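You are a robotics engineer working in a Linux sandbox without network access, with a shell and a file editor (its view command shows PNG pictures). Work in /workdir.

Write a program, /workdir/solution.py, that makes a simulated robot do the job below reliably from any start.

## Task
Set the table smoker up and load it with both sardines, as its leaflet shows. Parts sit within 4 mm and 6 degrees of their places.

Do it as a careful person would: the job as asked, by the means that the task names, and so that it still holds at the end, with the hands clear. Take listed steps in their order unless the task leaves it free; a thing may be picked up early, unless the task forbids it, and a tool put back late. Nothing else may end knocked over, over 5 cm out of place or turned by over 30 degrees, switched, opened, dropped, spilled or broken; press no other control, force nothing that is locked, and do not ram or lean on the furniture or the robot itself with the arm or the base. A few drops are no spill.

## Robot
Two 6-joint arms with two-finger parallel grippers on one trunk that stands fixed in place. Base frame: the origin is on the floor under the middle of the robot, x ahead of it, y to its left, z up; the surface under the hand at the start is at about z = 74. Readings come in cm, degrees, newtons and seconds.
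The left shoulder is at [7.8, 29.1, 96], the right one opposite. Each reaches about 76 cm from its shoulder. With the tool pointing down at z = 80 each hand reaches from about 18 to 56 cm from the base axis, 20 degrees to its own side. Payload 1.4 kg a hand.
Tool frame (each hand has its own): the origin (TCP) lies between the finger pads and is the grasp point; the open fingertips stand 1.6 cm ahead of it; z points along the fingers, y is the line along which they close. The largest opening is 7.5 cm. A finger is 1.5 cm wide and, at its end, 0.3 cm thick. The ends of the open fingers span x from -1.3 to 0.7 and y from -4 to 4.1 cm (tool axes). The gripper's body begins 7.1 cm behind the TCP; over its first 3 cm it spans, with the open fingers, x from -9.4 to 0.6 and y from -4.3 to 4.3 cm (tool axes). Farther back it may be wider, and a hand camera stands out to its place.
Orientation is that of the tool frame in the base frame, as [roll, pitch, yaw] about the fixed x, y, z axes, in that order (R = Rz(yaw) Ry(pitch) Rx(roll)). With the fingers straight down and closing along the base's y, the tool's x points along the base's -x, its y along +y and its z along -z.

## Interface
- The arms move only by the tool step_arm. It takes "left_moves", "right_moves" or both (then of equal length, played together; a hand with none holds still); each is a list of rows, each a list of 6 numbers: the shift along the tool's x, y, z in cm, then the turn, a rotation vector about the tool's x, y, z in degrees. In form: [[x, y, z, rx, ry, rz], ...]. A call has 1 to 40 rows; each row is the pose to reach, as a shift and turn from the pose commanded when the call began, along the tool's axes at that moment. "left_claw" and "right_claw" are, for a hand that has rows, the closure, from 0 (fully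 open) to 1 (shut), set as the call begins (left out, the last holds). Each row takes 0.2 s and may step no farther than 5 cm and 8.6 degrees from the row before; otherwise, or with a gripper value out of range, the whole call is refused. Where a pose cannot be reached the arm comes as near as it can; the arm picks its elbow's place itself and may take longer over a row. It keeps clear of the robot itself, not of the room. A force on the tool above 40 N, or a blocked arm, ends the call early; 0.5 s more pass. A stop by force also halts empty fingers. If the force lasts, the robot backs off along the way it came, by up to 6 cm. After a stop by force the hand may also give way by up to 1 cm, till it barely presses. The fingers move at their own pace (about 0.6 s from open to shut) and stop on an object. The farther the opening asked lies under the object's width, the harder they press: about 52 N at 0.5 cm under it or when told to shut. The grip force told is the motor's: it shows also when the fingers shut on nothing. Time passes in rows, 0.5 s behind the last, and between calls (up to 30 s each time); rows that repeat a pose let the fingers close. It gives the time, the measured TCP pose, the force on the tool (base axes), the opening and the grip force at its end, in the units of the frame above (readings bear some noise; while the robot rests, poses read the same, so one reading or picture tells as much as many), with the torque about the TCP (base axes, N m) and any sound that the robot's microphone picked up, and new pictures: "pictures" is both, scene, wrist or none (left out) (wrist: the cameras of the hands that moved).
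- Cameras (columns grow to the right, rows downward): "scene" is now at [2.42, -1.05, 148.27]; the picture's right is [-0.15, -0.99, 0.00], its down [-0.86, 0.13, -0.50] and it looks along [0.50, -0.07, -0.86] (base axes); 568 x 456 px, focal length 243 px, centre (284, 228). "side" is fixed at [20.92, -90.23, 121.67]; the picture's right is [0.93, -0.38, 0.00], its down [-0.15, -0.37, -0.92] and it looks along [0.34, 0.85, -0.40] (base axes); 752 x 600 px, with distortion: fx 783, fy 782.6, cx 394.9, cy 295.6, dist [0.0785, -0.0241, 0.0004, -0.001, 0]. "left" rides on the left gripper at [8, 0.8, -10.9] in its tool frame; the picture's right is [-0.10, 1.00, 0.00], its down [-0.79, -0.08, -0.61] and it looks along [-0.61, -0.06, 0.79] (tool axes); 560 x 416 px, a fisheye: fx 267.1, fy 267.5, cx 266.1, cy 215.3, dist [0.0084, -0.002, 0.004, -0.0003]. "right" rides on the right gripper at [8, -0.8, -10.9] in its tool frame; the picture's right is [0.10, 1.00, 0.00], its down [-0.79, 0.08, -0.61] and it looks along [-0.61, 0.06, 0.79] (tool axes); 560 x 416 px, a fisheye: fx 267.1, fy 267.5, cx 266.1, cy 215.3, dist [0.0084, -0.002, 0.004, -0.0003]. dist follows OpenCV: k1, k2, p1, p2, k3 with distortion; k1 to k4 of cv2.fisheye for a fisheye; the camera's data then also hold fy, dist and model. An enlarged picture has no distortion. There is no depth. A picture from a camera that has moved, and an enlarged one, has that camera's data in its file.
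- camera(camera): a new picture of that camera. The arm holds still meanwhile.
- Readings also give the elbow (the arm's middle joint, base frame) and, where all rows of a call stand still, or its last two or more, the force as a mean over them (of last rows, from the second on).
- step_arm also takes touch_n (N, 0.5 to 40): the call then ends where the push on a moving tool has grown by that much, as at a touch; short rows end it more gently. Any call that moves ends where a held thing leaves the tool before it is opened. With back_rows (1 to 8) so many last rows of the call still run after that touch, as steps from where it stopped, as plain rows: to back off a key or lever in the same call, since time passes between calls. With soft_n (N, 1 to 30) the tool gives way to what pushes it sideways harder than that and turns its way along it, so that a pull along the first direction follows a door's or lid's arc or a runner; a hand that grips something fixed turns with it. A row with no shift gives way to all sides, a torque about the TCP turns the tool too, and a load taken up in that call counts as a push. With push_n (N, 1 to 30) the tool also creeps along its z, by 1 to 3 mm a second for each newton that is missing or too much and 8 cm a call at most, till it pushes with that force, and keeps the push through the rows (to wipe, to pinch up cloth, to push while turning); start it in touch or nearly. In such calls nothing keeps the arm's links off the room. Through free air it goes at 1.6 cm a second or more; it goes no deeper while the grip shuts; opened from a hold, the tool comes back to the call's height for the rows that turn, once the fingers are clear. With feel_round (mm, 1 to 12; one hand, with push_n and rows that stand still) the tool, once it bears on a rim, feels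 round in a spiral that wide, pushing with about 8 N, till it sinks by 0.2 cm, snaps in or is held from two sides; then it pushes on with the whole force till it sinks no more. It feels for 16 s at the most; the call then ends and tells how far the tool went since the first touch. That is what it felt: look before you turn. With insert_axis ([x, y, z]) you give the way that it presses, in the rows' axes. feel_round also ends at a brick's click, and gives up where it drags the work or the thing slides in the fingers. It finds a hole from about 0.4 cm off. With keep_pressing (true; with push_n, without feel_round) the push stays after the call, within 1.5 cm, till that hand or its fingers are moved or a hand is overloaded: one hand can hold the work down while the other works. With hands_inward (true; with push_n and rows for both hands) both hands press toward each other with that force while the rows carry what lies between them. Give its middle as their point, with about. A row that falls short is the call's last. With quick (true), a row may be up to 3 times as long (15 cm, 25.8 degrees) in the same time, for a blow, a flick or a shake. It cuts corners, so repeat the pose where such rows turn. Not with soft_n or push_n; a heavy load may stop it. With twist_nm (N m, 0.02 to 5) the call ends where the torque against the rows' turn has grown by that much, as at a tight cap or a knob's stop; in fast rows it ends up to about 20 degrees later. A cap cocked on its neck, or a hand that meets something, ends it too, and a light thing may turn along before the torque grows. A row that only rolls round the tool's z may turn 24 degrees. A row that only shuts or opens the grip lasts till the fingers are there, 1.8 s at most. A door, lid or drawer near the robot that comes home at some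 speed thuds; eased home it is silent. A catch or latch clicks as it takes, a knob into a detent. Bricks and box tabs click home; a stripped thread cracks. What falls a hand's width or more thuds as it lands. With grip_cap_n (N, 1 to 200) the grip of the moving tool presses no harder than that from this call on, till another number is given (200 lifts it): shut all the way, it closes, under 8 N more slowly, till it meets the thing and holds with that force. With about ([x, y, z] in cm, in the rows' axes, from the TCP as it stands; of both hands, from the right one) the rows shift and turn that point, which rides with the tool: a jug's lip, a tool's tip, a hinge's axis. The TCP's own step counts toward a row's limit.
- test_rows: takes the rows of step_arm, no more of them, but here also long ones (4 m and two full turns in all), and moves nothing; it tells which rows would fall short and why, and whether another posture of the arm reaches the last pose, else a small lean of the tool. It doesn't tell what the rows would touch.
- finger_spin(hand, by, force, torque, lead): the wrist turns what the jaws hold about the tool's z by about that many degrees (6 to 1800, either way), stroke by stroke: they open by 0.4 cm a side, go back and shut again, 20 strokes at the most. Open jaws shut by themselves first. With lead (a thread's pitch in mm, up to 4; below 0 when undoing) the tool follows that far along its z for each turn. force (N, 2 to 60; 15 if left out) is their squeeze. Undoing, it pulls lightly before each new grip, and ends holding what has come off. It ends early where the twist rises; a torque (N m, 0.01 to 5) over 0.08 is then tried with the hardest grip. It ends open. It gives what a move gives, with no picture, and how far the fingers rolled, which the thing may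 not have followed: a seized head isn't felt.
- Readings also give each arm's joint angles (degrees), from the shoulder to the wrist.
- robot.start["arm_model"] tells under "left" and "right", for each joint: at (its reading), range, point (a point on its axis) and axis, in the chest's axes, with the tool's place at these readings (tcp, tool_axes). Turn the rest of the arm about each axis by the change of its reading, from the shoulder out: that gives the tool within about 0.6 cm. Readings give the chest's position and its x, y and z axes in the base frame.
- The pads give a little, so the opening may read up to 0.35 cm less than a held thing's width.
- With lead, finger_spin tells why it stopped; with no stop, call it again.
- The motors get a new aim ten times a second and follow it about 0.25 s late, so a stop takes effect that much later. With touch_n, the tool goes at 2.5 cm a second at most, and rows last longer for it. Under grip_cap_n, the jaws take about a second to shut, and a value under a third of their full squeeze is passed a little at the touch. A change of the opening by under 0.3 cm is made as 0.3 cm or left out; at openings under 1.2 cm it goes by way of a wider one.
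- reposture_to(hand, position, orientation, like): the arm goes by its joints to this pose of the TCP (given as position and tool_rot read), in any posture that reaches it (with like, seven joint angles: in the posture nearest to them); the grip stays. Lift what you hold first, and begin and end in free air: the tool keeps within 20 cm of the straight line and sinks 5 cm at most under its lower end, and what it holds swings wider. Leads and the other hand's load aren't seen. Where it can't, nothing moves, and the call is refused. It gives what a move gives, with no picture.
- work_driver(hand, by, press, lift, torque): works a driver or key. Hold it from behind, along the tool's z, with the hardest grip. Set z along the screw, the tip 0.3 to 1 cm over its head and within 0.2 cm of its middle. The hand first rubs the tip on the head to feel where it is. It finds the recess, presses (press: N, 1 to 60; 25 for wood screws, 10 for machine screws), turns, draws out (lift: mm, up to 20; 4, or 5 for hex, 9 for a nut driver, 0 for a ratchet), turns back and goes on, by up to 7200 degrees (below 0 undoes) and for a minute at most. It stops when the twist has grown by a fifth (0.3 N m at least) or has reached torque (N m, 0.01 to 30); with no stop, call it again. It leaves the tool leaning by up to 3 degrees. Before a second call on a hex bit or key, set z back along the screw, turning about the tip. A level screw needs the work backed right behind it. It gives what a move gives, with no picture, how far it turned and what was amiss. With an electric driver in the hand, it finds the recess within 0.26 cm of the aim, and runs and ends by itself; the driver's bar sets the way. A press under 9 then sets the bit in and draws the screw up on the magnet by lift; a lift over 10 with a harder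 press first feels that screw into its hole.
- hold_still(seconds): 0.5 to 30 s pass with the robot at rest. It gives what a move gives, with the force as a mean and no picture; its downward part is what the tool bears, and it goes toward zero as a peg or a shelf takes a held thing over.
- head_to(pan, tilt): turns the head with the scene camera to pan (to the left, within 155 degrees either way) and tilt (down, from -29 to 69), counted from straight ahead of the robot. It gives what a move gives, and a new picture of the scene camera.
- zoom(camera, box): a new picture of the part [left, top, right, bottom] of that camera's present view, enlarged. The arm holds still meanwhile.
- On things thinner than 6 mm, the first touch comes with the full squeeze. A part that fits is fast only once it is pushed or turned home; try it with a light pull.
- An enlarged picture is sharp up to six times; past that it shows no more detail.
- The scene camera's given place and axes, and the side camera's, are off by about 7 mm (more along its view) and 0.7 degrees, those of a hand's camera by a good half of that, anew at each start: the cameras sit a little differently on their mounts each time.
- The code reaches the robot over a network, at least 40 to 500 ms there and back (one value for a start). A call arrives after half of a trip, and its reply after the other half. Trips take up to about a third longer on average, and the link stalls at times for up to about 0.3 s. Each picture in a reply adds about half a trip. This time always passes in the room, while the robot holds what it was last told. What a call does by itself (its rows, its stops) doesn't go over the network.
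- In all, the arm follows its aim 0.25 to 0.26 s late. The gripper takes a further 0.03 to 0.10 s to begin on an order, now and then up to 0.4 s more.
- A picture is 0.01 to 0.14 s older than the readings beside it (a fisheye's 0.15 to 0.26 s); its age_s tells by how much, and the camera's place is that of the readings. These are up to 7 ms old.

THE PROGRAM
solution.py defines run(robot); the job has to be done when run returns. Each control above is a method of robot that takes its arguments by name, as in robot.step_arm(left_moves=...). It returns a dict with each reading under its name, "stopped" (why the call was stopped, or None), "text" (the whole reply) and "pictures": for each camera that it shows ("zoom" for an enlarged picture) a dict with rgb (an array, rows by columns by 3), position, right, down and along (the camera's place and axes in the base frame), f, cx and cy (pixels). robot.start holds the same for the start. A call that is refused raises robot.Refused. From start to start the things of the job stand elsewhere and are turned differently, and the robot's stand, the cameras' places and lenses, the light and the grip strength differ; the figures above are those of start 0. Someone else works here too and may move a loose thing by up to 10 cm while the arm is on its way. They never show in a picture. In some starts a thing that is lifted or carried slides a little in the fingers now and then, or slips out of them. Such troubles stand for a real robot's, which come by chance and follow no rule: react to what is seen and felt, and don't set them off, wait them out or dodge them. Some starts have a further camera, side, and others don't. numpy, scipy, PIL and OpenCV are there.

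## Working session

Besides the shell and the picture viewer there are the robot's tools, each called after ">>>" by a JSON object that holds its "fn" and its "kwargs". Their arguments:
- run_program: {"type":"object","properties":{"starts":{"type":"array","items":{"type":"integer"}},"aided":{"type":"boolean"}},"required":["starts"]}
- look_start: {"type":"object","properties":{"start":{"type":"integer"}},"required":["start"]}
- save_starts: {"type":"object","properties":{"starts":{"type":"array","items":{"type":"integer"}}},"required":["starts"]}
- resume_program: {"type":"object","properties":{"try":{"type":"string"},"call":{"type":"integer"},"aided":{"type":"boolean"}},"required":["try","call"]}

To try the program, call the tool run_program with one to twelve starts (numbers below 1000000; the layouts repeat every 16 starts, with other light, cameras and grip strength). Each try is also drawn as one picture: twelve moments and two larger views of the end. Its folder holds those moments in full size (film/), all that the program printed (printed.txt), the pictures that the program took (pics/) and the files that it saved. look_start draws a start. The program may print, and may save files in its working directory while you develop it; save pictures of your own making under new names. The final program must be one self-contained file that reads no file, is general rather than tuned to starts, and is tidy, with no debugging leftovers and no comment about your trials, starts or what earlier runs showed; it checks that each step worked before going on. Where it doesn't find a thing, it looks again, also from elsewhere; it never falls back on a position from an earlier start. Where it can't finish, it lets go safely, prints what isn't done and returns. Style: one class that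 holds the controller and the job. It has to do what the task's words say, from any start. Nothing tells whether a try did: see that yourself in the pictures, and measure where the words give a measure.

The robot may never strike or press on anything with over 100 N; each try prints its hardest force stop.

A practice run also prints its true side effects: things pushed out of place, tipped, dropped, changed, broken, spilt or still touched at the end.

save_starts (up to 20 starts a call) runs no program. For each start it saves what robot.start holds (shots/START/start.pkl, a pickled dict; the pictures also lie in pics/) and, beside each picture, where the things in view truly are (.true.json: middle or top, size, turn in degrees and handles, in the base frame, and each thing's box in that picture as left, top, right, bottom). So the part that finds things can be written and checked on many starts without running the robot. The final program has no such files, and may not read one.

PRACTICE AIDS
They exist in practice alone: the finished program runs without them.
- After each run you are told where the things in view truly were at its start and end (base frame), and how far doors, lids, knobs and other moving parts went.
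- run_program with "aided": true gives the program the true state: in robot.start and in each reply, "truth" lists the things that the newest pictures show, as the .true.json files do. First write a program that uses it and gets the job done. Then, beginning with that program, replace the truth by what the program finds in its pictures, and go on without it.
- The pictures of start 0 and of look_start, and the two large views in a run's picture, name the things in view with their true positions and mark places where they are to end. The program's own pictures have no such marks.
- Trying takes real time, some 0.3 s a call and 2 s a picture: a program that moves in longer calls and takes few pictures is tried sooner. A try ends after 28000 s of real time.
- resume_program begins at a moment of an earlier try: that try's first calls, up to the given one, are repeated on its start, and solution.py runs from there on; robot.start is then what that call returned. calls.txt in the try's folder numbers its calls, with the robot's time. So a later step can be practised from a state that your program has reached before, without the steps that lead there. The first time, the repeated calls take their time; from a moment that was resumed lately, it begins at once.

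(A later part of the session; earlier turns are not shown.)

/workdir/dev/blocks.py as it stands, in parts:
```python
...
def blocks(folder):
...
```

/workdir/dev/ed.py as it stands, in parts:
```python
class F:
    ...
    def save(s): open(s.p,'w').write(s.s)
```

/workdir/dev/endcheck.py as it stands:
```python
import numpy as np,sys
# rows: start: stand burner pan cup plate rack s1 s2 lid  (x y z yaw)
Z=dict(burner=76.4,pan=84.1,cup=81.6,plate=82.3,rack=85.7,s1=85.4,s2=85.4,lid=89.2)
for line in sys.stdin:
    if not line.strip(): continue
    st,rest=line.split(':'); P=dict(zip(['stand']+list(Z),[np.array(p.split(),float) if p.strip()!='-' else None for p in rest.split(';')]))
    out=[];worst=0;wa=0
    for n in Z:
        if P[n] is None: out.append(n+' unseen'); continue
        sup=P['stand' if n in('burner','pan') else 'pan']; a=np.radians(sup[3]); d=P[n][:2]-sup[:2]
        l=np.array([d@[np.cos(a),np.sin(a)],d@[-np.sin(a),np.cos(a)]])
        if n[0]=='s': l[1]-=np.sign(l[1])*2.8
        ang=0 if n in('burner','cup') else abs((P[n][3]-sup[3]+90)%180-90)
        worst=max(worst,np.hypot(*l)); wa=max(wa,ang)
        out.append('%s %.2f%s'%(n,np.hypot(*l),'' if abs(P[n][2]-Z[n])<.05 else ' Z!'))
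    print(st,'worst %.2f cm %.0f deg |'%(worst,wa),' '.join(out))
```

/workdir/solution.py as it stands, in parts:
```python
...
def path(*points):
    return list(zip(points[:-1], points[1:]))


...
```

>>> {"fn": "run_program", "kwargs": {"starts": [300,301,302,303,304,305,306,307,308,309,310,311]}}

```text
start 300: the program ran to its end; ended at 1312 s after 774 calls; force stops 0; side effects: none; picture: runs/047_start300/film.png
truly, at the start (base frame, cm): smoker stand middle [55.0, -5.6, 77.7], turned -99.0 degrees; spirit burner middle [41.8, -15.8, 75.8], turned -71.0 degrees; smoke pan middle [53.1, 23.1, 77.9], turned -73.0 degrees; wood chip cup middle [32.6, -17.0, 75.0], turned -137.0 degrees; drip plate middle [62.9, -29.6, 75.7], turned -110.0 degrees; wire rack middle [42.0, -32.1, 75.5], turned -93.0 degrees; sardine middle [34.2, 1.5, 75.2], turned -92.0 degrees; sardine middle [39.8, 1.3, 75.2], turned -92.0 degrees; smoker lid middle [33.6, 24.1, 75.9], turned -72.0 degrees; sardine tray middle [37.0, 1.4, 74.4], turned -92.0 degrees
truly, at the end (base frame, cm): smoker stand middle [49.6, -11.1, 77.7], turned -98.0 degrees; spirit burner middle [49.5, -11.0, 76.4], turned -19.0 degrees; smoke pan middle [49.4, -11.1, 84.1], turned -98.0 degrees; wood chip cup middle [49.4, -11.0, 81.6], turned 154.0 degrees; drip plate middle [49.6, -11.2, 82.3], turned -98.0 degrees; wire rack middle [49.6, -11.1, 85.7], turned -98.0 degrees; sardine middle [52.3, -11.4, 85.4], turned -97.0 degrees; sardine middle [46.7, -10.7, 85.4], turned -99.0 degrees; smoker lid middle [49.5, -11.1, 89.2], turned -98.0 degrees; wall clamp middle [37.4, -48.3, 76.5], turned 0.0 degrees; end wall middle [42.2, -49.0, 78.5], turned -90.0 degrees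; wall clamp middle [37.4, -58.7, 76.5], turned 0.0 degrees; long wall middle [47.0, -53.5, 78.5], turned -90.0 degrees; end wall middle [42.2, -58.0, 78.5], turned -90.0 degrees; draining rack middle [44.6, -53.5, 75.0], turned -90.0 degrees; long wall middle [51.8, -53.5, 78.5], turned -90.0 degrees
the plate does not lie as it did
The smoker is set up and loaded.

start 301: the program ran to its end; ended at 987 s after 508 calls; force stops 0; side effects: none; picture: runs/047_start301/film.png
truly, at the start (base frame, cm): smoker stand middle [52.0, 4.6, 77.7], turned -98.0 degrees; spirit burner middle [48.1, -12.6, 75.8], turned 22.0 degrees; smoke pan middle [51.3, 29.4, 77.9], turned -86.0 degrees; wood chip cup middle [29.2, -7.1, 75.0], turned -95.0 degrees; drip plate middle [63.0, -30.8, 75.7], turned -72.0 degrees; wire rack middle [36.1, -23.5, 75.5], turned -84.0 degrees; sardine middle [32.4, 5.9, 75.2], turned -90.0 degrees; sardine middle [38.0, 5.9, 75.2], turned -90.0 degrees; smoker lid middle [35.5, 26.5, 75.9], turned -91.0 degrees; sardine tray middle [35.2, 5.9, 74.4], turned -90.0 degrees; wall clamp middle [37.4, -43.3, 76.5], turned 0.0 degrees; end wall middle [42.2, -44.0, 78.5], turned -90.0 degrees
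truly, at the end (base frame, cm): smoker stand middle [48.2, -4.5, 77.7], turned -113.0 degrees; spirit burner middle [48.2, -4.5, 76.4], turned 105.0 degrees; smoke pan middle [48.2, -4.6, 84.1], turned -113.0 degrees; wood chip cup middle [48.1, -4.5, 81.6], turned -178.0 degrees; drip plate middle [48.3, -4.6, 82.3], turned -113.0 degrees; wire rack middle [48.3, -4.5, 85.7], turned -113.0 degrees; sardine middle [50.8, -5.7, 85.4], turned -113.0 degrees; sardine middle [45.6, -3.6, 85.4], turned -112.0 degrees; smoker lid middle [48.2, -4.8, 89.2], turned -113.0 degrees; wall clamp middle [37.4, -43.3, 76.5], turned 0.0 degrees; end wall middle [42.2, -44.0, 78.5], turned -90.0 degrees; wall clamp middle [37.4, -53.7, 76.5], turned 0.0 degrees; end wall middle [42.2, -53.0, 78.5], turned -90.0 degrees; long wall middle [47.0, -48.5, 78.5], turned -90.0 degrees; draining rack middle [44.6, -48.5, 75.0], turned -90.0 degrees; long wall middle [51.8, -48.5, 78.5], turned -90.0 degrees
The smoker is set up and loaded.

start 302: the program ran to its end; ended at 1116 s after 716 calls; force stops 0; side effects: none; picture: runs/047_start302/film.png
truly, at the start (base frame, cm): smoker stand middle [52.0, -6.0, 77.7], turned -84.0 degrees; spirit burner middle [40.6, -16.3, 75.8], turned -90.0 degrees; smoke pan middle [55.3, 18.1, 77.9], turned -79.0 degrees; wood chip cup middle [33.3, -21.1, 75.0], turned 170.0 degrees; drip plate middle [55.0, -25.6, 75.7], turned 171.0 degrees; wire rack middle [34.9, -35.8, 75.5], turned -25.0 degrees; sardine middle [32.1, -2.1, 75.2], turned -90.0 degrees; sardine middle [37.7, -2.1, 75.2], turned -90.0 degrees; smoker lid middle [35.3, 17.3, 75.9], turned -89.0 degrees; sardine tray middle [34.9, -2.1, 74.4],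 turned -90.0 degrees; wall clamp middle [37.4, -53.3, 76.5], turned 0.0 degrees; end wall middle [42.2, -54.0, 78.5], turned -90.0 degrees; long wall middle [47.0, -58.5, 78.5], turned -90.0 degrees
truly, at the end (base frame, cm): smoker stand middle [52.8, -10.8, 77.7], turned -2.0 degrees; spirit burner middle [52.7, -10.9, 76.4], turned 12.0 degrees; smoke pan middle [52.7, -10.8, 84.1], turned 178.0 degrees; wood chip cup middle [52.7, -10.8, 81.6], turned -132.0 degrees; drip plate middle [52.9, -10.8, 82.3], turned 178.0 degrees; wire rack middle [52.7, -10.8, 85.7], turned -2.0 degrees; sardine middle [52.8, -8.0, 85.4], turned 178.0 degrees; sardine middle [52.7, -13.6, 85.4], turned 178.0 degrees; smoker lid middle [52.6, -10.7, 89.2], turned 178.0 degrees; wall clamp middle [37.4, -53.3, 76.5], turned 0.0 degrees; end wall middle [42.2, -54.0, 78.5], turned -90.0 degrees; long wall middle [47.0, -58.5, 78.5], turned -90.0 degrees; wall clamp middle [37.4, -63.7, 76.5], turned 0.0 degrees; end wall middle [42.2, -63.0, 78.5], turned -90.0 degrees; draining rack middle [44.6, -58.5, 75.0], turned -90.0 degrees; long wall middle [51.8, -58.5, 78.5], turned -90.0 degrees
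the right hand was stopped: stopped in row 14 (right hand): the held thing left the tool; the commanded pose is now the measured one
The smoker is set up and loaded.

start 303: the program ran to its end; ended at 1127 s after 625 calls; force stops 0; side effects: none; picture: runs/047_start303/film.png
truly, at the start (base frame, cm): smoker stand middle [54.2, 1.4, 77.7], turned -180.0 degrees; spirit burner middle [43.1, -11.6, 75.8], turned 19.0 degrees; smoke pan middle [52.1, 24.0, 77.9], turned -92.0 degrees; wood chip cup middle [31.8, -11.0, 75.0], turned 33.0 degrees; drip plate middle [54.1, -24.6, 75.7], turned -82.0 degrees; wire rack middle [36.2, -29.5, 75.5], turned -65.0 degrees; sardine middle [29.6, 5.5, 75.2], turned -90.0 degrees; sardine middle [35.2, 5.5, 75.2], turned -90.0 degrees; smoker lid middle [33.9, 25.5, 75.9], turned -93.0 degrees; wall clamp middle [37.4, -48.3, 76.5], turned 0.0 degrees; end wall middle [42.2, -49.0, 78.5], turned -90.0 degrees; sardine tray middle [32.4, 5.5, 74.4], turned -90.0 degrees; wall clamp middle [37.4, -58.7, 76.5], turned 0.0 degrees; end wall middle [42.2, -58.0, 78.5], turned -90.0 degrees; long wall middle [47.0, -53.5, 78.5], turned -90.0 degrees; draining rack middle [44.6, -53.5, 75.0], turned -90.0 degrees
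truly, at the end (base frame, cm): smoker stand middle [45.3, -6.0, 77.7], turned -105.0 degrees; spirit burner middle [45.3, -6.1, 76.4], turned 108.0 degrees; smoke pan middle [45.3, -5.8, 84.1], turned -105.0 degrees; wood chip cup middle [45.2, -5.8, 81.6], turned -116.0 degrees; drip plate middle [45.2, -5.8, 82.3], turned -105.0 degrees; wire rack middle [45.3, -5.9, 85.7], turned 75.0 degrees; sardine middle [48.1, -6.5, 85.4], turned -105.0 degrees; sardine middle [42.5, -5.2, 85.4], turned -105.0 degrees; smoker lid middle [45.2, -5.9, 89.2], turned -105.0 degrees; wall clamp middle [37.4, -48.3, 76.5], turned 0.0 degrees; end wall middle [42.2, -49.0, 78.5], turned -90.0 degrees; wall clamp middle [37.4, -58.7, 76.5], turned 0.0 degrees; long wall middle [47.0, -53.5, 78.5], turned -90.0 degrees; end wall middle [42.2, -58.0, 78.5], turned -90.0 degrees; draining rack middle [44.6, -53.5, 75.0], turned -90.0 degrees; long wall middle [51.8, -53.5, 78.5], turned -90.0 degrees
The smoker is set up and loaded.

start 304: the program ran to its end; ended at 1006 s after 551 calls; force stops 0; side effects: none; picture: runs/047_start304/film.png
truly, at the start (base frame, cm): smoker stand middle [54.5, -3.8, 77.7], turned 105.0 degrees; spirit burner middle [42.4, -20.0, 75.8], turned -109.0 degrees; smoke pan middle [58.3, 24.1, 77.9], turned -1.0 degrees; wood chip cup middle [30.6, -17.7, 75.0], turned -75.0 degrees; drip plate middle [55.8, -34.2, 75.7], turned -70.0 degrees; wire rack middle [38.6, -34.7, 75.5], turned 91.0 degrees; sardine middle [34.7, -3.1, 75.2], turned -87.0 degrees; sardine middle [40.3, -2.8, 75.2], turned -87.0 degrees; smoker lid middle [36.7, 19.3, 75.9], turned -96.0 degrees; sardine tray middle [37.5, -3.0, 74.4], turned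 -87.0 degrees
truly, at the end (base frame, cm): smoker stand middle [49.4, -16.2, 77.7], turned 45.0 degrees; spirit burner middle [49.3, -16.2, 76.4], turned -78.0 degrees; smoke pan middle [49.5, -16.1, 84.1], turned 45.0 degrees; drip plate middle [49.5, -16.2, 82.3], turned -135.0 degrees; wire rack middle [49.3, -16.2, 85.7], turned 45.0 degrees; sardine middle [51.3, -18.2, 85.4], turned -135.0 degrees; sardine middle [47.5, -14.2, 85.4], turned -135.0 degrees; smoker lid middle [49.6, -16.1, 89.2], turned -136.0 degrees; wall clamp middle [37.4, -53.3, 76.5], turned 0.0 degrees; end wall middle [42.2, -54.0, 78.5], turned -90.0 degrees; wall clamp middle [37.4, -63.7, 76.5], turned 0.0 degrees; long wall middle [47.0, -58.5, 78.5], turned -90.0 degrees; end wall middle [42.2, -63.0, 78.5], turned -90.0 degrees; draining rack middle [44.6, -58.5, 75.0], turned -90.0 degrees; long wall middle [51.8, -58.5, 78.5], turned -90.0 degrees; sardine tray middle [37.5, -2.9, 74.4], turned -87.0 degrees
the right hand was stopped: stopped in row 31 (right hand): the held thing left the tool; the commanded pose is now the measured one
The smoker is set up and loaded.

start 305: the program ran to its end; ended at 916 s after 568 calls; force stops 0; side effects: none; picture: runs/047_start305/film.png
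truly, at the start (base frame, cm): smoker stand middle [51.6, 5.2, 77.7], turned -83.0 degrees; spirit burner middle [38.2, -6.0, 75.8], turned -178.0 degrees; smoke pan middle [47.6, 28.9, 77.9], turned -88.0 degrees; wood chip cup middle [30.9, -6.2, 75.0], turned -163.0 degrees; drip plate middle [57.3, -21.0, 75.7], turned 109.0 degrees; wire rack middle [39.1, -19.8, 75.5], turned -176.0 degrees; sardine middle [27.9, 9.9, 75.2], turned -86.0 degrees; sardine middle [33.5, 10.3, 75.2], turned -86.0 degrees; smoker lid middle [28.1, 34.5, 75.9], turned -85.0 degrees; sardine tray middle [30.7, 10.1, 74.4], turned -86.0 degrees; wall clamp middle [32.4, -38.3, 76.5], turned 0.0 degrees; end wall middle [37.2, -39.0, 78.5], turned -90.0 degrees; long wall middle [42.0, -43.5, 78.5], turned -90.0 degrees
truly, at the end (base frame, cm): smoker stand middle [46.7, 3.2, 77.7], turned -83.0 degrees; spirit burner middle [46.8, 3.2, 76.4], turned -79.0 degrees; smoke pan middle [46.8, 3.1, 84.1], turned -83.0 degrees; wood chip cup middle [46.9, 3.1, 81.6], turned -50.0 degrees; drip plate middle [46.9, 3.2, 82.3], turned 97.0 degrees; wire rack middle [46.6, 3.0, 85.7], turned -83.0 degrees; sardine middle [44.1, 2.8, 85.4], turned -82.0 degrees; sardine middle [49.6, 3.6, 85.4], turned -83.0 degrees; smoker lid middle [46.8, 3.1, 89.2], turned -83.0 degrees; wall clamp middle [32.4, -38.3, 76.5], turned 0.0 degrees; end wall middle [37.2, -39.0, 78.5], turned -90.0 degrees; wall clamp middle [32.4, -48.7, 76.5], turned 0.0 degrees; end wall middle [37.2, -48.0, 78.5], turned -90.0 degrees; long wall middle [42.0, -43.5, 78.5], turned -90.0 degrees; draining rack middle [39.6, -43.5, 75.0], turned -90.0 degrees; long wall middle [46.8, -43.5, 78.5], turned -90.0 degrees
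the pan does not lie as it did
The smoker is set up and loaded.

start 306: the program ran to its end; ended at 1176 s after 609 calls; force stops 0; side effects: none; picture: runs/047_start306/film.png
truly, at the start (base frame, cm): smoker stand middle [50.1, -5.3, 77.7], turned 117.0 degrees; spirit burner middle [35.4, -12.3, 75.8], turned -86.0 degrees; smoke pan middle [45.0, 23.3, 77.9], turned -99.0 degrees; wood chip cup middle [27.3, -11.8, 75.0], turned -71.0 degrees; drip plate middle [52.0, -28.1, 75.7], turned -163.0 degrees; wire rack middle [31.6, -31.2, 75.5], turned -115.0 degrees; sardine middle [26.3, 1.8, 75.2], turned -90.0 degrees; sardine middle [31.9, 1.8, 75.2], turned -90.0 degrees; smoker lid middle [28.2, 21.9, 75.9], turned -84.0 degrees; sardine tray middle [29.1, 1.8, 74.4], turned -90.0 degrees; wall clamp middle [32.4, -48.3, 76.5], turned 0.0 degrees; end wall middle [37.2, -49.0, 78.5], turned -90.0 degrees; table smoker leaflet middle [74.0, -7.1, 87.3], turned -95.0 degrees
truly, at the end (base frame, cm): smoker stand middle [44.8, -5.3, 77.7], turned 72.0 degrees; spirit burner middle [44.7, -5.3, 76.4], turned -59.0 degrees; smoke pan middle [44.9, -5.2, 84.1], turned -108.0 degrees; wood chip cup middle [44.8, -5.3, 81.6], turned -164.0 degrees; drip plate middle [44.9, -5.1, 82.3], turned -108.0 degrees; wire rack middle [44.8, -5.0, 85.7], turned -108.0 degrees; sardine middle [42.2, -4.3, 85.4], turned -108.0 degrees; sardine middle [47.5, -5.9, 85.4], turned -108.0 degrees; smoker lid middle [45.0, -5.2, 89.2], turned -108.0 degrees; wall clamp middle [32.4, -48.3, 76.5], turned 0.0 degrees; end wall middle [37.2, -49.0, 78.5], turned -90.0 degrees; long wall middle [42.0, -53.5, 78.5], turned -90.0 degrees; end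 wall middle [37.2, -58.0, 78.5], turned -90.0 degrees; wall clamp middle [32.4, -58.7, 76.5], turned 0.0 degrees; draining rack middle [39.6, -53.5, 75.0], turned -90.0 degrees; long wall middle [46.8, -53.5, 78.5], turned -90.0 degrees
The smoker is set up and loaded.

start 307: the program ran to its end; ended at 1041 s after 609 calls; force stops 0; side effects: none; picture: runs/047_start307/film.png
truly, at the start (base frame, cm): smoker stand middle [47.2, 4.9, 77.7], turned -94.0 degrees; spirit burner middle [48.2, -11.1, 75.8], turned 172.0 degrees; smoke pan middle [52.1, 30.2, 77.9], turned 82.0 degrees; wood chip cup middle [57.3, -15.6, 75.0], turned 163.0 degrees; drip plate middle [40.2, -23.9, 75.7], turned 94.0 degrees; wire rack middle [26.2, -21.5, 75.5], turned -98.0 degrees; sardine middle [28.1, -1.2, 75.2], turned -100.0 degrees; sardine middle [33.6, -2.2, 75.2], turned -100.0 degrees; smoker lid middle [34.4, 29.5, 75.9], turned 73.0 degrees; sardine tray middle [30.9, -1.7, 74.4], turned -100.0 degrees; wall clamp middle [32.4, -43.3, 76.5], turned 0.0 degrees; end wall middle [37.2, -44.0, 78.5], turned -90.0 degrees
truly, at the end (base frame, cm): smoker stand middle [47.2, 4.9, 77.7], turned -94.0 degrees; spirit burner middle [47.3, 4.8, 76.4], turned -116.0 degrees; smoke pan middle [47.3, 4.9, 84.1], turned 85.0 degrees; wood chip cup middle [47.2, 4.9, 81.6], turned 174.0 degrees; drip plate middle [47.5, 4.9, 82.3], turned 85.0 degrees; wire rack middle [47.2, 4.8, 85.7], turned -95.0 degrees; sardine middle [50.1, 4.8, 85.4], turned -90.0 degrees; sardine middle [44.5, 5.1, 85.4], turned -94.0 degrees; smoker lid middle [47.3, 4.9, 89.2], turned 86.0 degrees; wall clamp middle [32.4, -43.3, 76.5], turned 0.0 degrees; end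 wall middle [37.2, -44.0, 78.5], turned -90.0 degrees; wall clamp middle [32.4, -53.7, 76.5], turned 0.0 degrees; long wall middle [42.0, -48.5, 78.5], turned -90.0 degrees; end wall middle [37.2, -53.0, 78.5], turned -90.0 degrees; draining rack middle [39.6, -48.5, 75.0], turned -90.0 degrees; long wall middle [46.8, -48.5, 78.5], turned -90.0 degrees
the left hand does not get where it should
The smoker is set up and loaded.

start 308: the program ran to its end; ended at 1162 s after 657 calls; force stops 0; side effects: none; picture: runs/047_start308/film.png
truly, at the start (base frame, cm): smoker stand middle [55.1, 2.7, 77.7], turned 179.0 degrees; spirit burner middle [46.9, -9.7, 75.8], turned -128.0 degrees; smoke pan middle [56.1, 24.6, 77.9], turned -89.0 degrees; wood chip cup middle [31.5, -12.7, 75.0], turned 39.0 degrees; drip plate middle [60.3, -26.1, 75.7], turned -94.0 degrees; wire rack middle [33.8, -30.1, 75.5], turned -100.0 degrees; sardine middle [30.8, 1.1, 75.2], turned -86.0 degrees; sardine middle [36.4, 1.5, 75.2], turned -86.0 degrees; smoker lid middle [40.0, 21.9, 75.9], turned -92.0 degrees; sardine tray middle [33.6, 1.3, 74.4], turned -86.0 degrees; wall clamp middle [37.4, -48.3, 76.5], turned 0.0 degrees; end wall middle [42.2, -49.0, 78.5], turned -90.0 degrees
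truly, at the end (base frame, cm): smoker stand middle [48.0, -9.5, 77.7], turned -107.0 degrees; spirit burner middle [48.0, -9.5, 76.4], turned -52.0 degrees; smoke pan middle [47.9, -9.5, 84.1], turned -107.0 degrees; wood chip cup middle [48.0, -9.5, 81.6], turned -39.0 degrees; drip plate middle [48.0, -9.6, 82.3], turned -107.0 degrees; wire rack middle [47.8, -9.5, 85.7], turned -107.0 degrees; sardine middle [50.6, -10.3, 85.4], turned -105.0 degrees; sardine middle [45.2, -8.8, 85.4], turned -108.0 degrees; smoker lid middle [48.0, -9.6, 89.2], turned -107.0 degrees; wall clamp middle [37.4, -48.3, 76.5], turned 0.0 degrees; end wall middle [42.2, -49.0, 78.5], turned -90.0 degrees; wall clamp middle [37.4, -58.7, 76.5], turned 0.0 degrees; end wall middle [42.2, -58.0, 78.5], turned -90.0 degrees; long wall middle [47.0, -53.5, 78.5], turned -90.0 degrees; draining rack middle [44.6, -53.5, 75.0], turned -90.0 degrees; long wall middle [51.8, -53.5, 78.5], turned -90.0 degrees
the left hand was stopped: stopped in row 9 (left hand): the held thing left the tool; the commanded pose is now the measured one
the right hand does not get where it should
the rack does not lie as it did
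the right hand was stopped: stopped in row 10 (right hand): the held thing left the tool; the commanded pose is now the measured one
the right hand was stopped: stopped in row 11 (right hand): the held thing left the tool; the commanded pose is now the measured one
The smoker is set up and loaded.

start 309: the program ran to its end; ended at 625 s after 224 calls; force stops 0; side effects: none; picture: runs/047_start309/film.png
truly, at the start (base frame, cm): smoker stand middle [52.0, 5.3, 77.7], turned -82.0 degrees; spirit burner middle [37.8, -9.2, 75.8], turned 150.0 degrees; smoke pan middle [48.9, 29.2, 77.9], turned -88.0 degrees; wood chip cup middle [26.2, -4.3, 75.0], turned -155.0 degrees; drip plate middle [50.3, -24.8, 75.7], turned -22.0 degrees; wire rack middle [30.3, -25.1, 75.5], turned -5.0 degrees; sardine middle [30.1, 8.7, 75.2], turned -92.0 degrees; sardine middle [35.7, 8.6, 75.2], turned -92.0 degrees; smoker lid middle [29.2, 28.1, 75.9], turned -88.0 degrees; sardine tray middle [32.9, 8.7, 74.4], turned -92.0 degrees; wall clamp middle [32.4, -43.3, 76.5], turned 0.0 degrees; end wall middle [37.2, -44.0, 78.5], turned -90.0 degrees
truly, at the end (base frame, cm): smoker stand middle [46.8, -5.2, 77.7], turned -96.0 degrees; spirit burner middle [46.8, -5.2, 76.4], turned 173.0 degrees; smoke pan middle [46.8, -5.3, 84.1], turned 84.0 degrees; wood chip cup middle [25.8, -4.3, 76.3], turned -93.0 degrees; drip plate middle [50.3, -24.8, 75.7], turned -22.0 degrees; wire rack middle [30.3, -25.1, 75.5], turned -5.0 degrees; sardine middle [30.1, 8.7, 75.2], turned -92.0 degrees; sardine middle [35.7, 8.6, 75.2], turned -92.0 degrees; smoker lid middle [29.2, 28.1, 75.9], turned -88.0 degrees; wall clamp middle [32.4, -43.3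, 76.5], turned 0.0 degrees; end wall middle [37.2, -44.0, 78.5], turned -90.0 degrees; long wall middle [42.0, -48.5, 78.5], turned -90.0 degrees; wall clamp middle [32.4, -53.7, 76.5], turned 0.0 degrees; end wall middle [37.2, -53.0, 78.5], turned -90.0 degrees; draining rack middle [39.6, -48.5, 75.0], turned -90.0 degrees; long wall middle [46.8, -48.5, 78.5], turned -90.0 degrees
the pan does not lie as it did
the right hand was stopped: stopped in row 10 (right hand): the held thing left the tool; the commanded pose is now the measured one
no hand can move the cup
no hand can move the cup
no hand can move the cup
no hand can move the cup
no hand can move the cup
no hand can move the cup
no hand can move the cup
no hand can move the cup
no hand can move the cup
Not done: cup, plate, rack, sardine 1, sardine 2, lid

start 310: the program ran to its end; ended at 1059 s after 578 calls; force stops 0; side effects: none; picture: runs/047_start310/film.png
truly, at the start (base frame, cm): smoker stand middle [53.9, 6.4, 77.7], turned -98.0 degrees; spirit burner middle [38.7, -7.0, 75.8], turned -95.0 degrees; smoke pan middle [56.7, 30.1, 77.9], turned -78.0 degrees; wood chip cup middle [29.2, -7.0, 75.0], turned -117.0 degrees; drip plate middle [54.6, -24.2, 75.7], turned 42.0 degrees; wire rack middle [35.5, -24.4, 75.5], turned -84.0 degrees; sardine middle [31.8, 8.2, 75.2], turned -85.0 degrees; sardine middle [37.4, 8.7, 75.2], turned -85.0 degrees; smoker lid middle [34.0, 30.2, 75.9], turned 90.0 degrees; sardine tray middle [34.6, 8.5, 74.4], turned -85.0 degrees; wall clamp middle [37.4, -43.3, 76.5], turned 0.0 degrees; end wall middle [42.2, -44.0, 78.5], turned -90.0 degrees
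truly, at the end (base frame, cm): smoker stand middle [45.9, -6.7, 77.7], turned -113.0 degrees; spirit burner middle [46.0, -6.7, 76.4], turned -25.0 degrees; smoke pan middle [45.9, -6.6, 84.1], turned -113.0 degrees; wood chip cup middle [45.9, -6.5, 81.6], turned 144.0 degrees; drip plate middle [45.8, -6.5, 82.3], turned 67.0 degrees; wire rack middle [45.9, -6.7, 85.7], turned -113.0 degrees; sardine middle [48.6, -7.7, 85.4], turned -112.0 degrees; sardine middle [43.4, -5.6, 85.4], turned -114.0 degrees; smoker lid middle [46.0, -6.7, 89.2], turned 67.0 degrees; wall clamp middle [37.4, -43.3, 76.5], turned 0.0 degrees; end wall middle [42.2, -44.0, 78.5], turned -90.0 degrees; wall clamp middle [37.4, -53.7, 76.5], turned 0.0 degrees; end wall middle [42.2, -53.0, 78.5], turned -90.0 degrees; long wall middle [47.0, -48.5, 78.5], turned -90.0 degrees; draining rack middle [44.6, -48.5, 75.0], turned -90.0 degrees; long wall middle [51.8, -48.5, 78.5], turned -90.0 degrees
the left hand was stopped: stopped in row 6 (left hand): the held thing left the tool; the commanded pose is now the measured one
The smoker is set up and loaded.

start 311: the program ran to its end; ended at 1063 s after 650 calls; force stops 0; side effects: none; picture: runs/047_start311/film.png
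truly, at the start (base frame, cm): smoker stand middle [58.2, -7.9, 77.7], turned -89.0 degrees; spirit burner middle [52.6, -24.5, 75.8], turned -10.0 degrees; smoke pan middle [54.3, 14.2, 77.9], turned 174.0 degrees; wood chip cup middle [42.0, -16.6, 75.0], turned -67.0 degrees; drip plate middle [55.5, -38.6, 75.7], turned -3.0 degrees; wire rack middle [34.9, -32.2, 75.5], turned -107.0 degrees; sardine middle [35.4, -3.7, 75.2], turned -85.0 degrees; sardine middle [40.9, -3.3, 75.2], turned -85.0 degrees; smoker lid middle [35.4, 17.7, 75.9], turned -91.0 degrees; sardine tray middle [38.2, -3.5, 74.4], turned -85.0 degrees; wall clamp middle [37.4, -53.3, 76.5], turned 0.0 degrees
truly, at the end (base frame, cm): smoker stand middle [56.7, -24.1, 77.7], turned 178.0 degrees; spirit burner middle [56.7, -24.2, 76.4], turned -162.0 degrees; smoke pan middle [56.6, -24.2, 84.1], turned 178.0 degrees; wood chip cup middle [56.6, -24.2, 81.6], turned -134.0 degrees; drip plate middle [56.8, -24.2, 82.3], turned -2.0 degrees; wire rack middle [56.6, -24.3, 85.7], turned 178.0 degrees; sardine middle [56.4, -27.2, 85.4], turned 178.0 degrees; sardine middle [56.5, -21.4, 85.4], turned 178.0 degrees; smoker lid middle [56.5, -24.2, 89.2], turned 178.0 degrees; wall clamp middle [37.4, -53.3, 76.5], turned 0.0 degrees; end wall middle [42.2, -54.0, 78.5], turned -90.0 degrees; long wall middle [47.0, -58.5, 78.5], turned -90.0 degrees; wall clamp middle [37.4, -63.7, 76.5], turned 0.0 degrees; end wall middle [42.2, -63.0, 78.5], turned -90.0 degrees; draining rack middle [44.6, -58.5, 75.0], turned -90.0 degrees; long wall middle [51.8, -58.5, 78.5], turned -90.0 degrees
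the right hand was stopped: stopped in row 6 (right hand): the held thing left the tool; the commanded pose is now the measured one
the right hand was stopped: stopped in row 15 (right hand): the held thing left the tool; the commanded pose is now the measured one
The smoker is set up and loaded.
```

```bash
cd /workdir; export OMP_NUM_THREADS=1; python3 dev/endcheck.py <<'E'
300: 49.6 -11.1 77.7 -98;49.5 -11.0 76.4 -19;49.4 -11.1 84.1 -98;49.4 -11.0 81.6 154;49.6 -11.2 82.3 -98;49.6 -11.1 85.7 -98;52.3 -11.4 85.4 -97;46.7 -10.7 85.4 -99;49.5 -11.1 89.2 -98
301: 48.2 -4.5 77.7 -113;48.2 -4.5 76.4 105;48.2 -4.6 84.1 -113;48.1 -4.5 81.6 -178;48.3 -4.6 82.3 -113;48.3 -4.5 85.7 -113;50.8 -5.7 85.4 -113;45.6 -3.6 85.4 -112;48.2 -4.8 89.2 -113
302: 52.8 -10.8 77.7 -2;52.7 -10.9 76.4 12;52.7 -10.8 84.1 178;52.7 -10.8 81.6 -132;52.9 -10.8 82.3 178;52.7 -10.8 85.7 -2;52.8 -8.0 85.4 178;52.7 -13.6 85.4 178;52.6 -10.7 89.2 178
303: 45.3 -6.0 77.7 -105;45.3 -6.1 76.4 108;45.3 -5.8 84.1 -105;45.2 -5.8 81.6 -116;45.2 -5.8 82.3 -105;45.3 -5.9 85.7 75;48.1 -6.5 85.4 -105;42.5 -5.2 85.4 -105;45.2 -5.9 89.2 -105
304: 49.4 -16.2 77.7 45;49.3 -16.2 76.4 -78;49.5 -16.1 84.1 45;49.5 -16.1 81.6 0;49.5 -16.2 82.3 -135;49.3 -16.2 85.7 45;51.3 -18.2 85.4 -135;47.5 -14.2 85.4 -135;49.6 -16.1 89.2 -136
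305: 46.7 3.2 77.7 -83;46.8 3.2 76.4 -79;46.8 3.1 84.1 -83;46.9 3.1 81.6 -50;46.9 3.2 82.3 97;46.6 3.0 85.7 -83;44.1 2.8 85.4 -82;49.6 3.6 85.4 -83;46.8 3.1 89.2 -83
306: 44.8 -5.3 77.7 72;44.7 -5.3 76.4 -59;44.9 -5.2 84.1 -108;44.8 -5.3 81.6 -164;44.9 -5.1 82.3 -108;44.8 -5.0 85.7 -108;42.2 -4.3 85.4 -108;47.5 -5.9 85.4 -108;45.0 -5.2 89.2 -108
307: 47.2 4.9 77.7 -94;47.3 4.8 76.4 -116;47.3 4.9 84.1 85;47.2 4.9 81.6 174;47.5 4.9 82.3 85;47.2 4.8 85.7 -95;50.1 4.8 85.4 -90;44.5 5.1 85.4 -94;47.3 4.9 89.2 86
308: 48.0 -9.5 77.7 -107;48.0 -9.5 76.4 -52;47.9 -9.5 84.1 -107;48.0 -9.5 81.6 -39;48.0 -9.6 82.3 -107;47.8 -9.5 85.7 -107;50.6 -10.3 85.4 -105;45.2 -8.8 85.4 -108;48.0 -9.6 89.2 -107
310: 45.9 -6.7 77.7 -113;46.0 -6.7 76.4 -25;45.9 -6.6 84.1 -113;45.9 -6.5 81.6 144;45.8 -6.5 82.3 67;45.9 -6.7 85.7 -113;48.6 -7.7 85.4 -112;43.4 -5.6 85.4 -114;46.0 -6.7 89.2 67
311: 56.7 -24.1 77.7 178;56.7 -24.2 76.4 -162;56.6 -24.2 84.1 178;56.6 -24.2 81.6 -134;56.8 -24.2 82.3 -2;56.6 -24.3 85.7 178;56.4 -27.2 85.4 178;56.5 -21.4 85.4 178;56.5 -24.2 89.2 178
E
cat dev/blocks.py; ls runs/047_start309 runs/047_start309/pics | head -20; ls runs/047_start309/pics | tail -8; cp solution.py solution_047_ok.py
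```

```text
300 worst 0.22 cm 1 deg | burner 0.14 pan 0.20 cup 0.10 plate 0.22 rack 0.20 s1 0.16 s2 0.07 lid 0.10
301 worst 0.20 cm 1 deg | burner 0.00 pan 0.10 cup 0.14 plate 0.10 rack 0.14 s1 0.02 s2 0.10 lid 0.20
302 worst 0.20 cm 0 deg | burner 0.14 pan 0.10 cup 0.00 plate 0.20 rack 0.00 s1 0.00 s2 0.10 lid 0.14
303 worst 0.20 cm 0 deg | burner 0.10 pan 0.20 cup 0.10 plate 0.10 rack 0.10 s1 0.10 s2 0.16 lid 0.14
304 worst 0.22 cm 1 deg | burner 0.10 pan 0.14 cup 0.00 plate 0.10 rack 0.22 s1 0.22 s2 0.08 lid 0.10
305 worst 0.22 cm 1 deg | burner 0.10 pan 0.14 cup 0.10 plate 0.14 rack 0.22 s1 0.09 s2 0.16 lid 0.00
306 worst 0.22 cm 0 deg | burner 0.10 pan 0.14 cup 0.14 plate 0.10 rack 0.22 s1 0.05 s2 0.18 lid 0.10
307 worst 0.20 cm 5 deg | burner 0.14 pan 0.10 cup 0.10 plate 0.20 rack 0.14 s1 0.14 s2 0.05 lid 0.00
308 worst 0.14 cm 2 deg | burner 0.00 pan 0.10 cup 0.10 plate 0.14 rack 0.10 s1 0.03 s2 0.12 lid 0.14
310 worst 0.14 cm 1 deg | burner 0.10 pan 0.10 cup 0.10 plate 0.14 rack 0.10 s1 0.12 s2 0.12 lid 0.14
311 worst 0.23 cm 0 deg | burner 0.10 pan 0.14 cup 0.00 plate 0.20 rack 0.10 s1 0.23 s2 0.20 lid 0.10
import sys,glob,os
from PIL import Image,ImageDraw
def blocks(folder):
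    L=sorted((int(os.path.basename(p).split('_')[0]),p) for p in glob.glob(folder+'/pics/*.png'))
    out=[];cur=[]
    for n,p in L+[(10**6,'x')]:
        if 'zoom' in p and (not cur or n==cur[-1][0]+1): cur.append((n,p))
        else:
            if len(cur)>=3: out.append(cur)
            cur=[(n,p)] if 'zoom' in p else []
    return out
if __name__=='__main__':
    run,out=sys.argv[1:3]; offs=dict(a.split('=') for a in sys.argv[4:])
    F=sorted(glob.glob('/workdir/runs/%s_start*'%run),key=lambda s:int(s.split('start')[1]))
    W=Image.new('RGB',(4*380,(len(F)+3)//4*330))
    for i,f in enumerate(F):
        s=f.split('start')[1]; b=blocks(f); k=int(offs.get(s,sys.argv[3]))
        im=Image.open(b[k][-1][1]).convert('RGB'); im.thumbnail((380,330)); ImageDraw.Draw(im).text((4,4),'%s #%d'%(s,b[k][-1][0]),fill='red'); W.paste(im,(i%4*380,i//4*330))
    W.save('/workdir/v/'+out)
runs/047_start309:
calls.txt
film
film.png
pics
printed.txt
solution.py

runs/047_start309/pics:
000_left.json
000_left.png
000_right.json
000_right.png
000_scene.json
000_scene.png
000_side.json
000_side.png
003_scene.json
003_scene.png
004_zoom.json
262_zoom.json
262_zoom.png
264_zoom.json
264_zoom.png
265_zoom.json
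265_zoom.png
266_zoom.json
266_zoom.png
```

View /workdir/runs/047_start309/film.png

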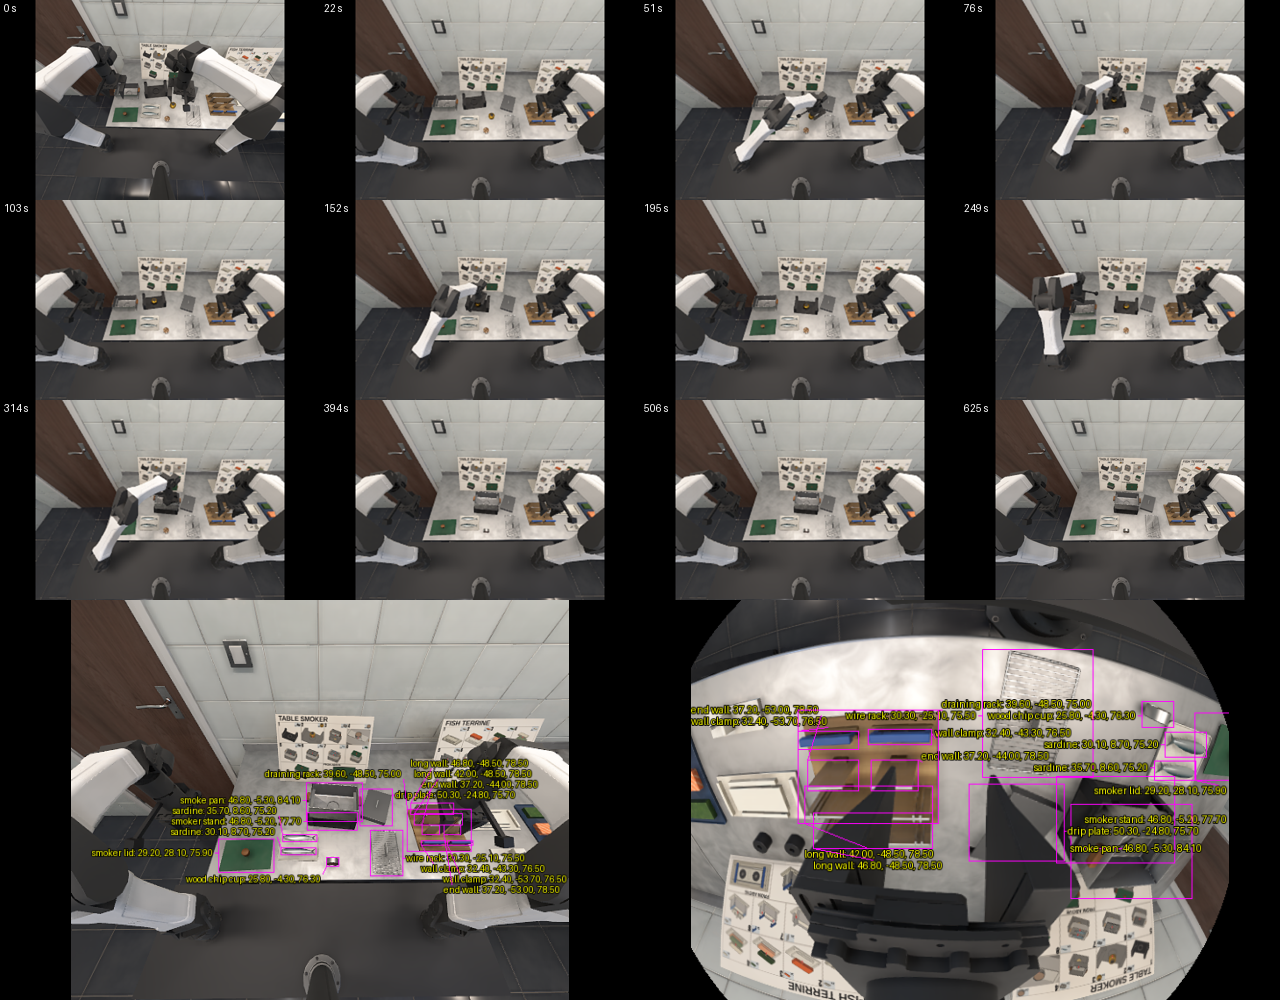

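```bash
cd /workdir; export OMP_NUM_THREADS=1; python3 dev/blocks.py 047 f47_fish.png -2; python3 - <<'E'
import sys; sys.path.insert(0,'/workdir/dev')
from blocks import *
b=blocks('/workdir/runs/047_start304')
W=Image.new('RGB',(5*300,((len(b)+4)//5)*270))
for i,x in enumerate(b):
    im=Image.open(x[-1][1]).convert('RGB'); im.thumbnail((300,270)); ImageDraw.Draw(im).text((4,4),'#%d'%x[-1][0],fill='red'); W.paste(im,(i%5*300,i//5*270))
W.save('/workdir/v/f47_304.png'); print([x[-1][0] for x in b])
E
cmp solution.py runs/047_start304/solution.py && echo same
```

```text
[7, 11, 15, 69, 128, 231, 300, 330, 400, 452, 504, 552, 601]
same
```

View /workdir/v/f47_fish.png

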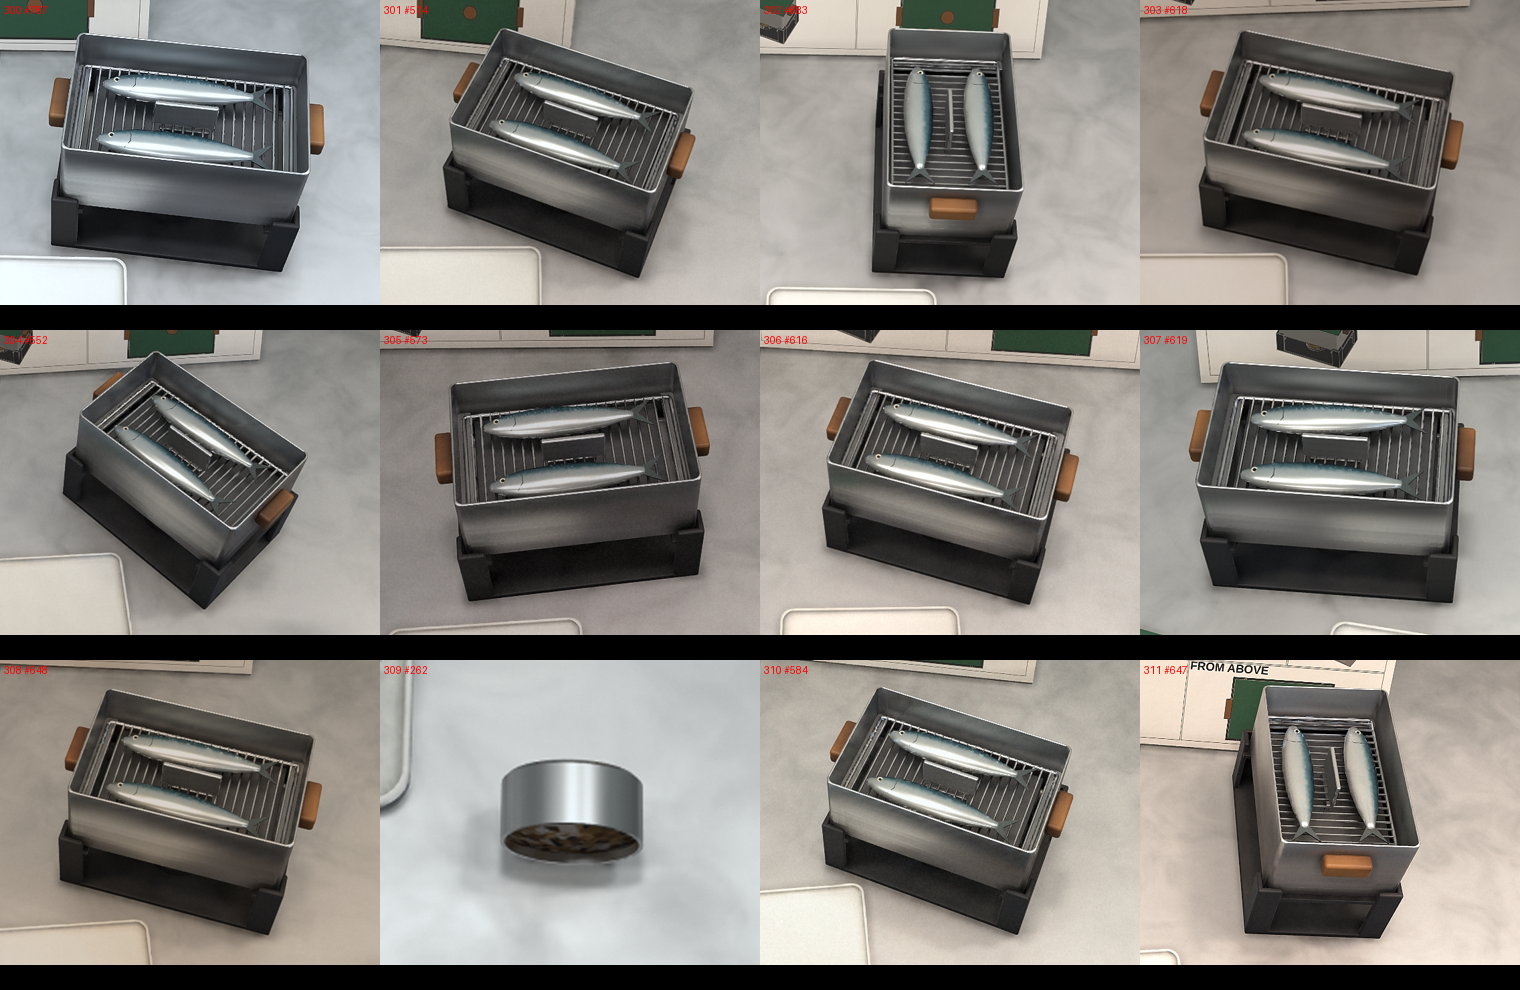

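View /workdir/v/f47_304.png

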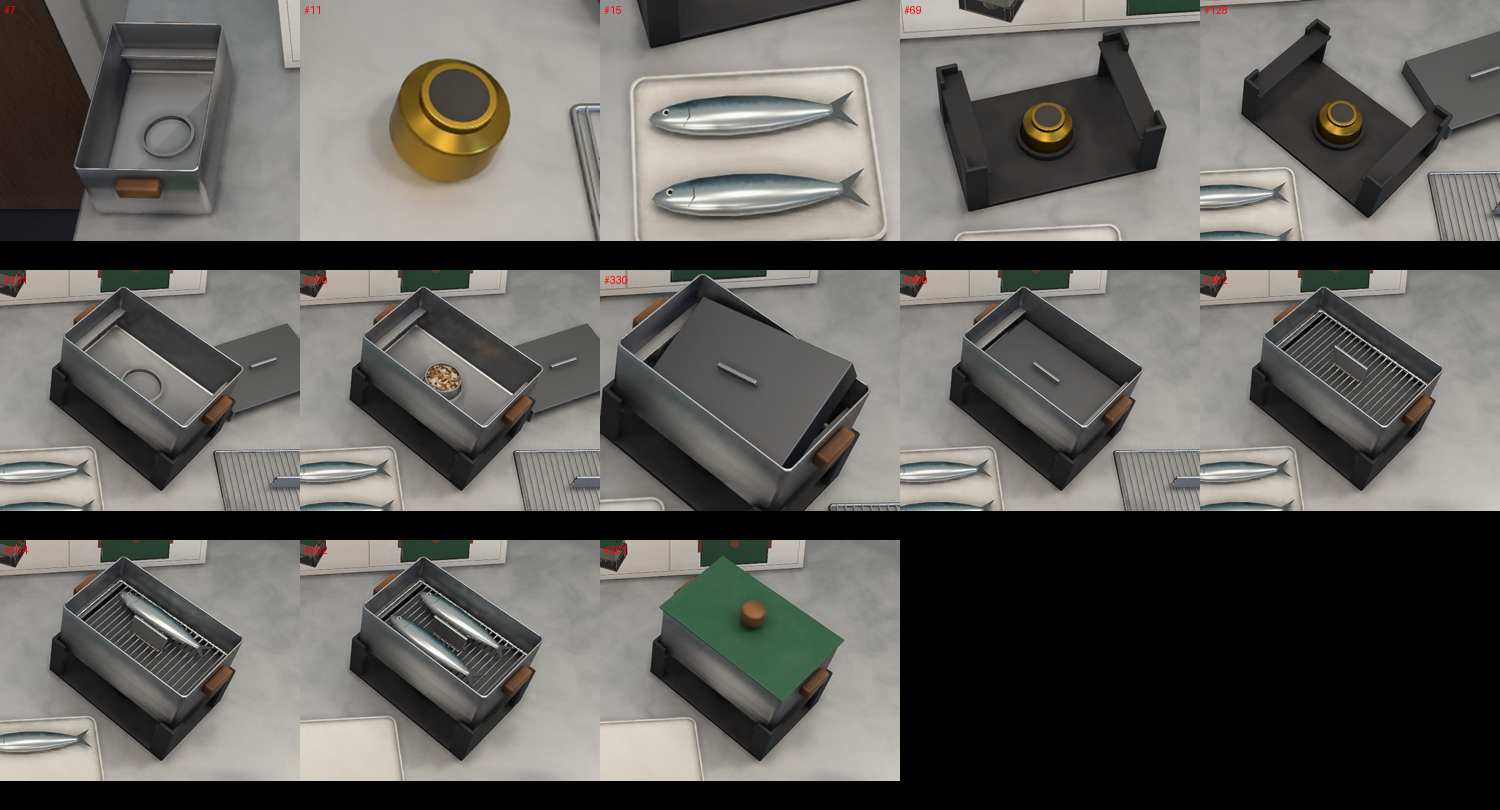

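```bash
cd /workdir; export OMP_NUM_THREADS=1; python3 - <<'E'
import sys; sys.path.insert(0,'/workdir/dev')
from blocks import *
import numpy as np, cv2
W=Image.new('RGB',(6*250,3*230))
i=0
for s in (300,301,302,303,304,305,306,307,308,310,311):
    b=blocks('/workdir/runs/047_start%d'%s)
    k={308:-6}.get(s,-6)
    for kk in ((-6,-7,-8) if s==308 else (-7,) if s==304 else (-6,-7) if s in(300,302,311) else (-6,)):
        if i>=16: break
        x=b[kk]; im=Image.open(x[-1][1]).convert('RGB'); im.thumbnail((250,230)); ImageDraw.Draw(im).text((4,4),'%d #%d'%(s,x[-1][0]),fill='red'); W.paste(im,(i%6*250,i//6*230)); i+=1
L=sorted(glob.glob('/workdir/runs/047_start304/pics/3[3-7]?_*.png')); print([os.path.basename(p)[:5] for p in L])
W.save('/workdir/v/f47_cup.png')
Z=[p for p in L if int(os.path.basename(p)[:3])>335][:18]
W=Image.new('RGB',(6*250,3*210))
for i,p in enumerate(Z):
    im=Image.open(p).convert('RGB'); im.thumbnail((250,210)); ImageDraw.Draw(im).text((4,4),os.path.basename(p),fill='red'); W.paste(im,(i%6*250,i//6*210))
W.save('/workdir/v/f47_304b.png')
E
grep -c "left the tool" runs/047_*/printed.txt; grep -n "#" solution.py | grep -i -E "trial|start [0-9]|earlier|debug|todo"
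```

```text
['330_z', '332_z', '335_r', '337_r', '338_r', '342_r', '345_r', '346_r', '347_z', '350_r', '351_z', '355_r', '356_z', '358_r', '359_z', '364_r', '365_z', '371_r', '372_z', '378_r', '379_z']
runs/047_start300/printed.txt:0
runs/047_start301/printed.txt:0
runs/047_start302/printed.txt:1
runs/047_start303/printed.txt:0
runs/047_start304/printed.txt:1
runs/047_start305/printed.txt:0
runs/047_start306/printed.txt:0
runs/047_start307/printed.txt:0
runs/047_start308/printed.txt:3
runs/047_start309/printed.txt:1
runs/047_start310/printed.txt:1
runs/047_start311/printed.txt:2
```

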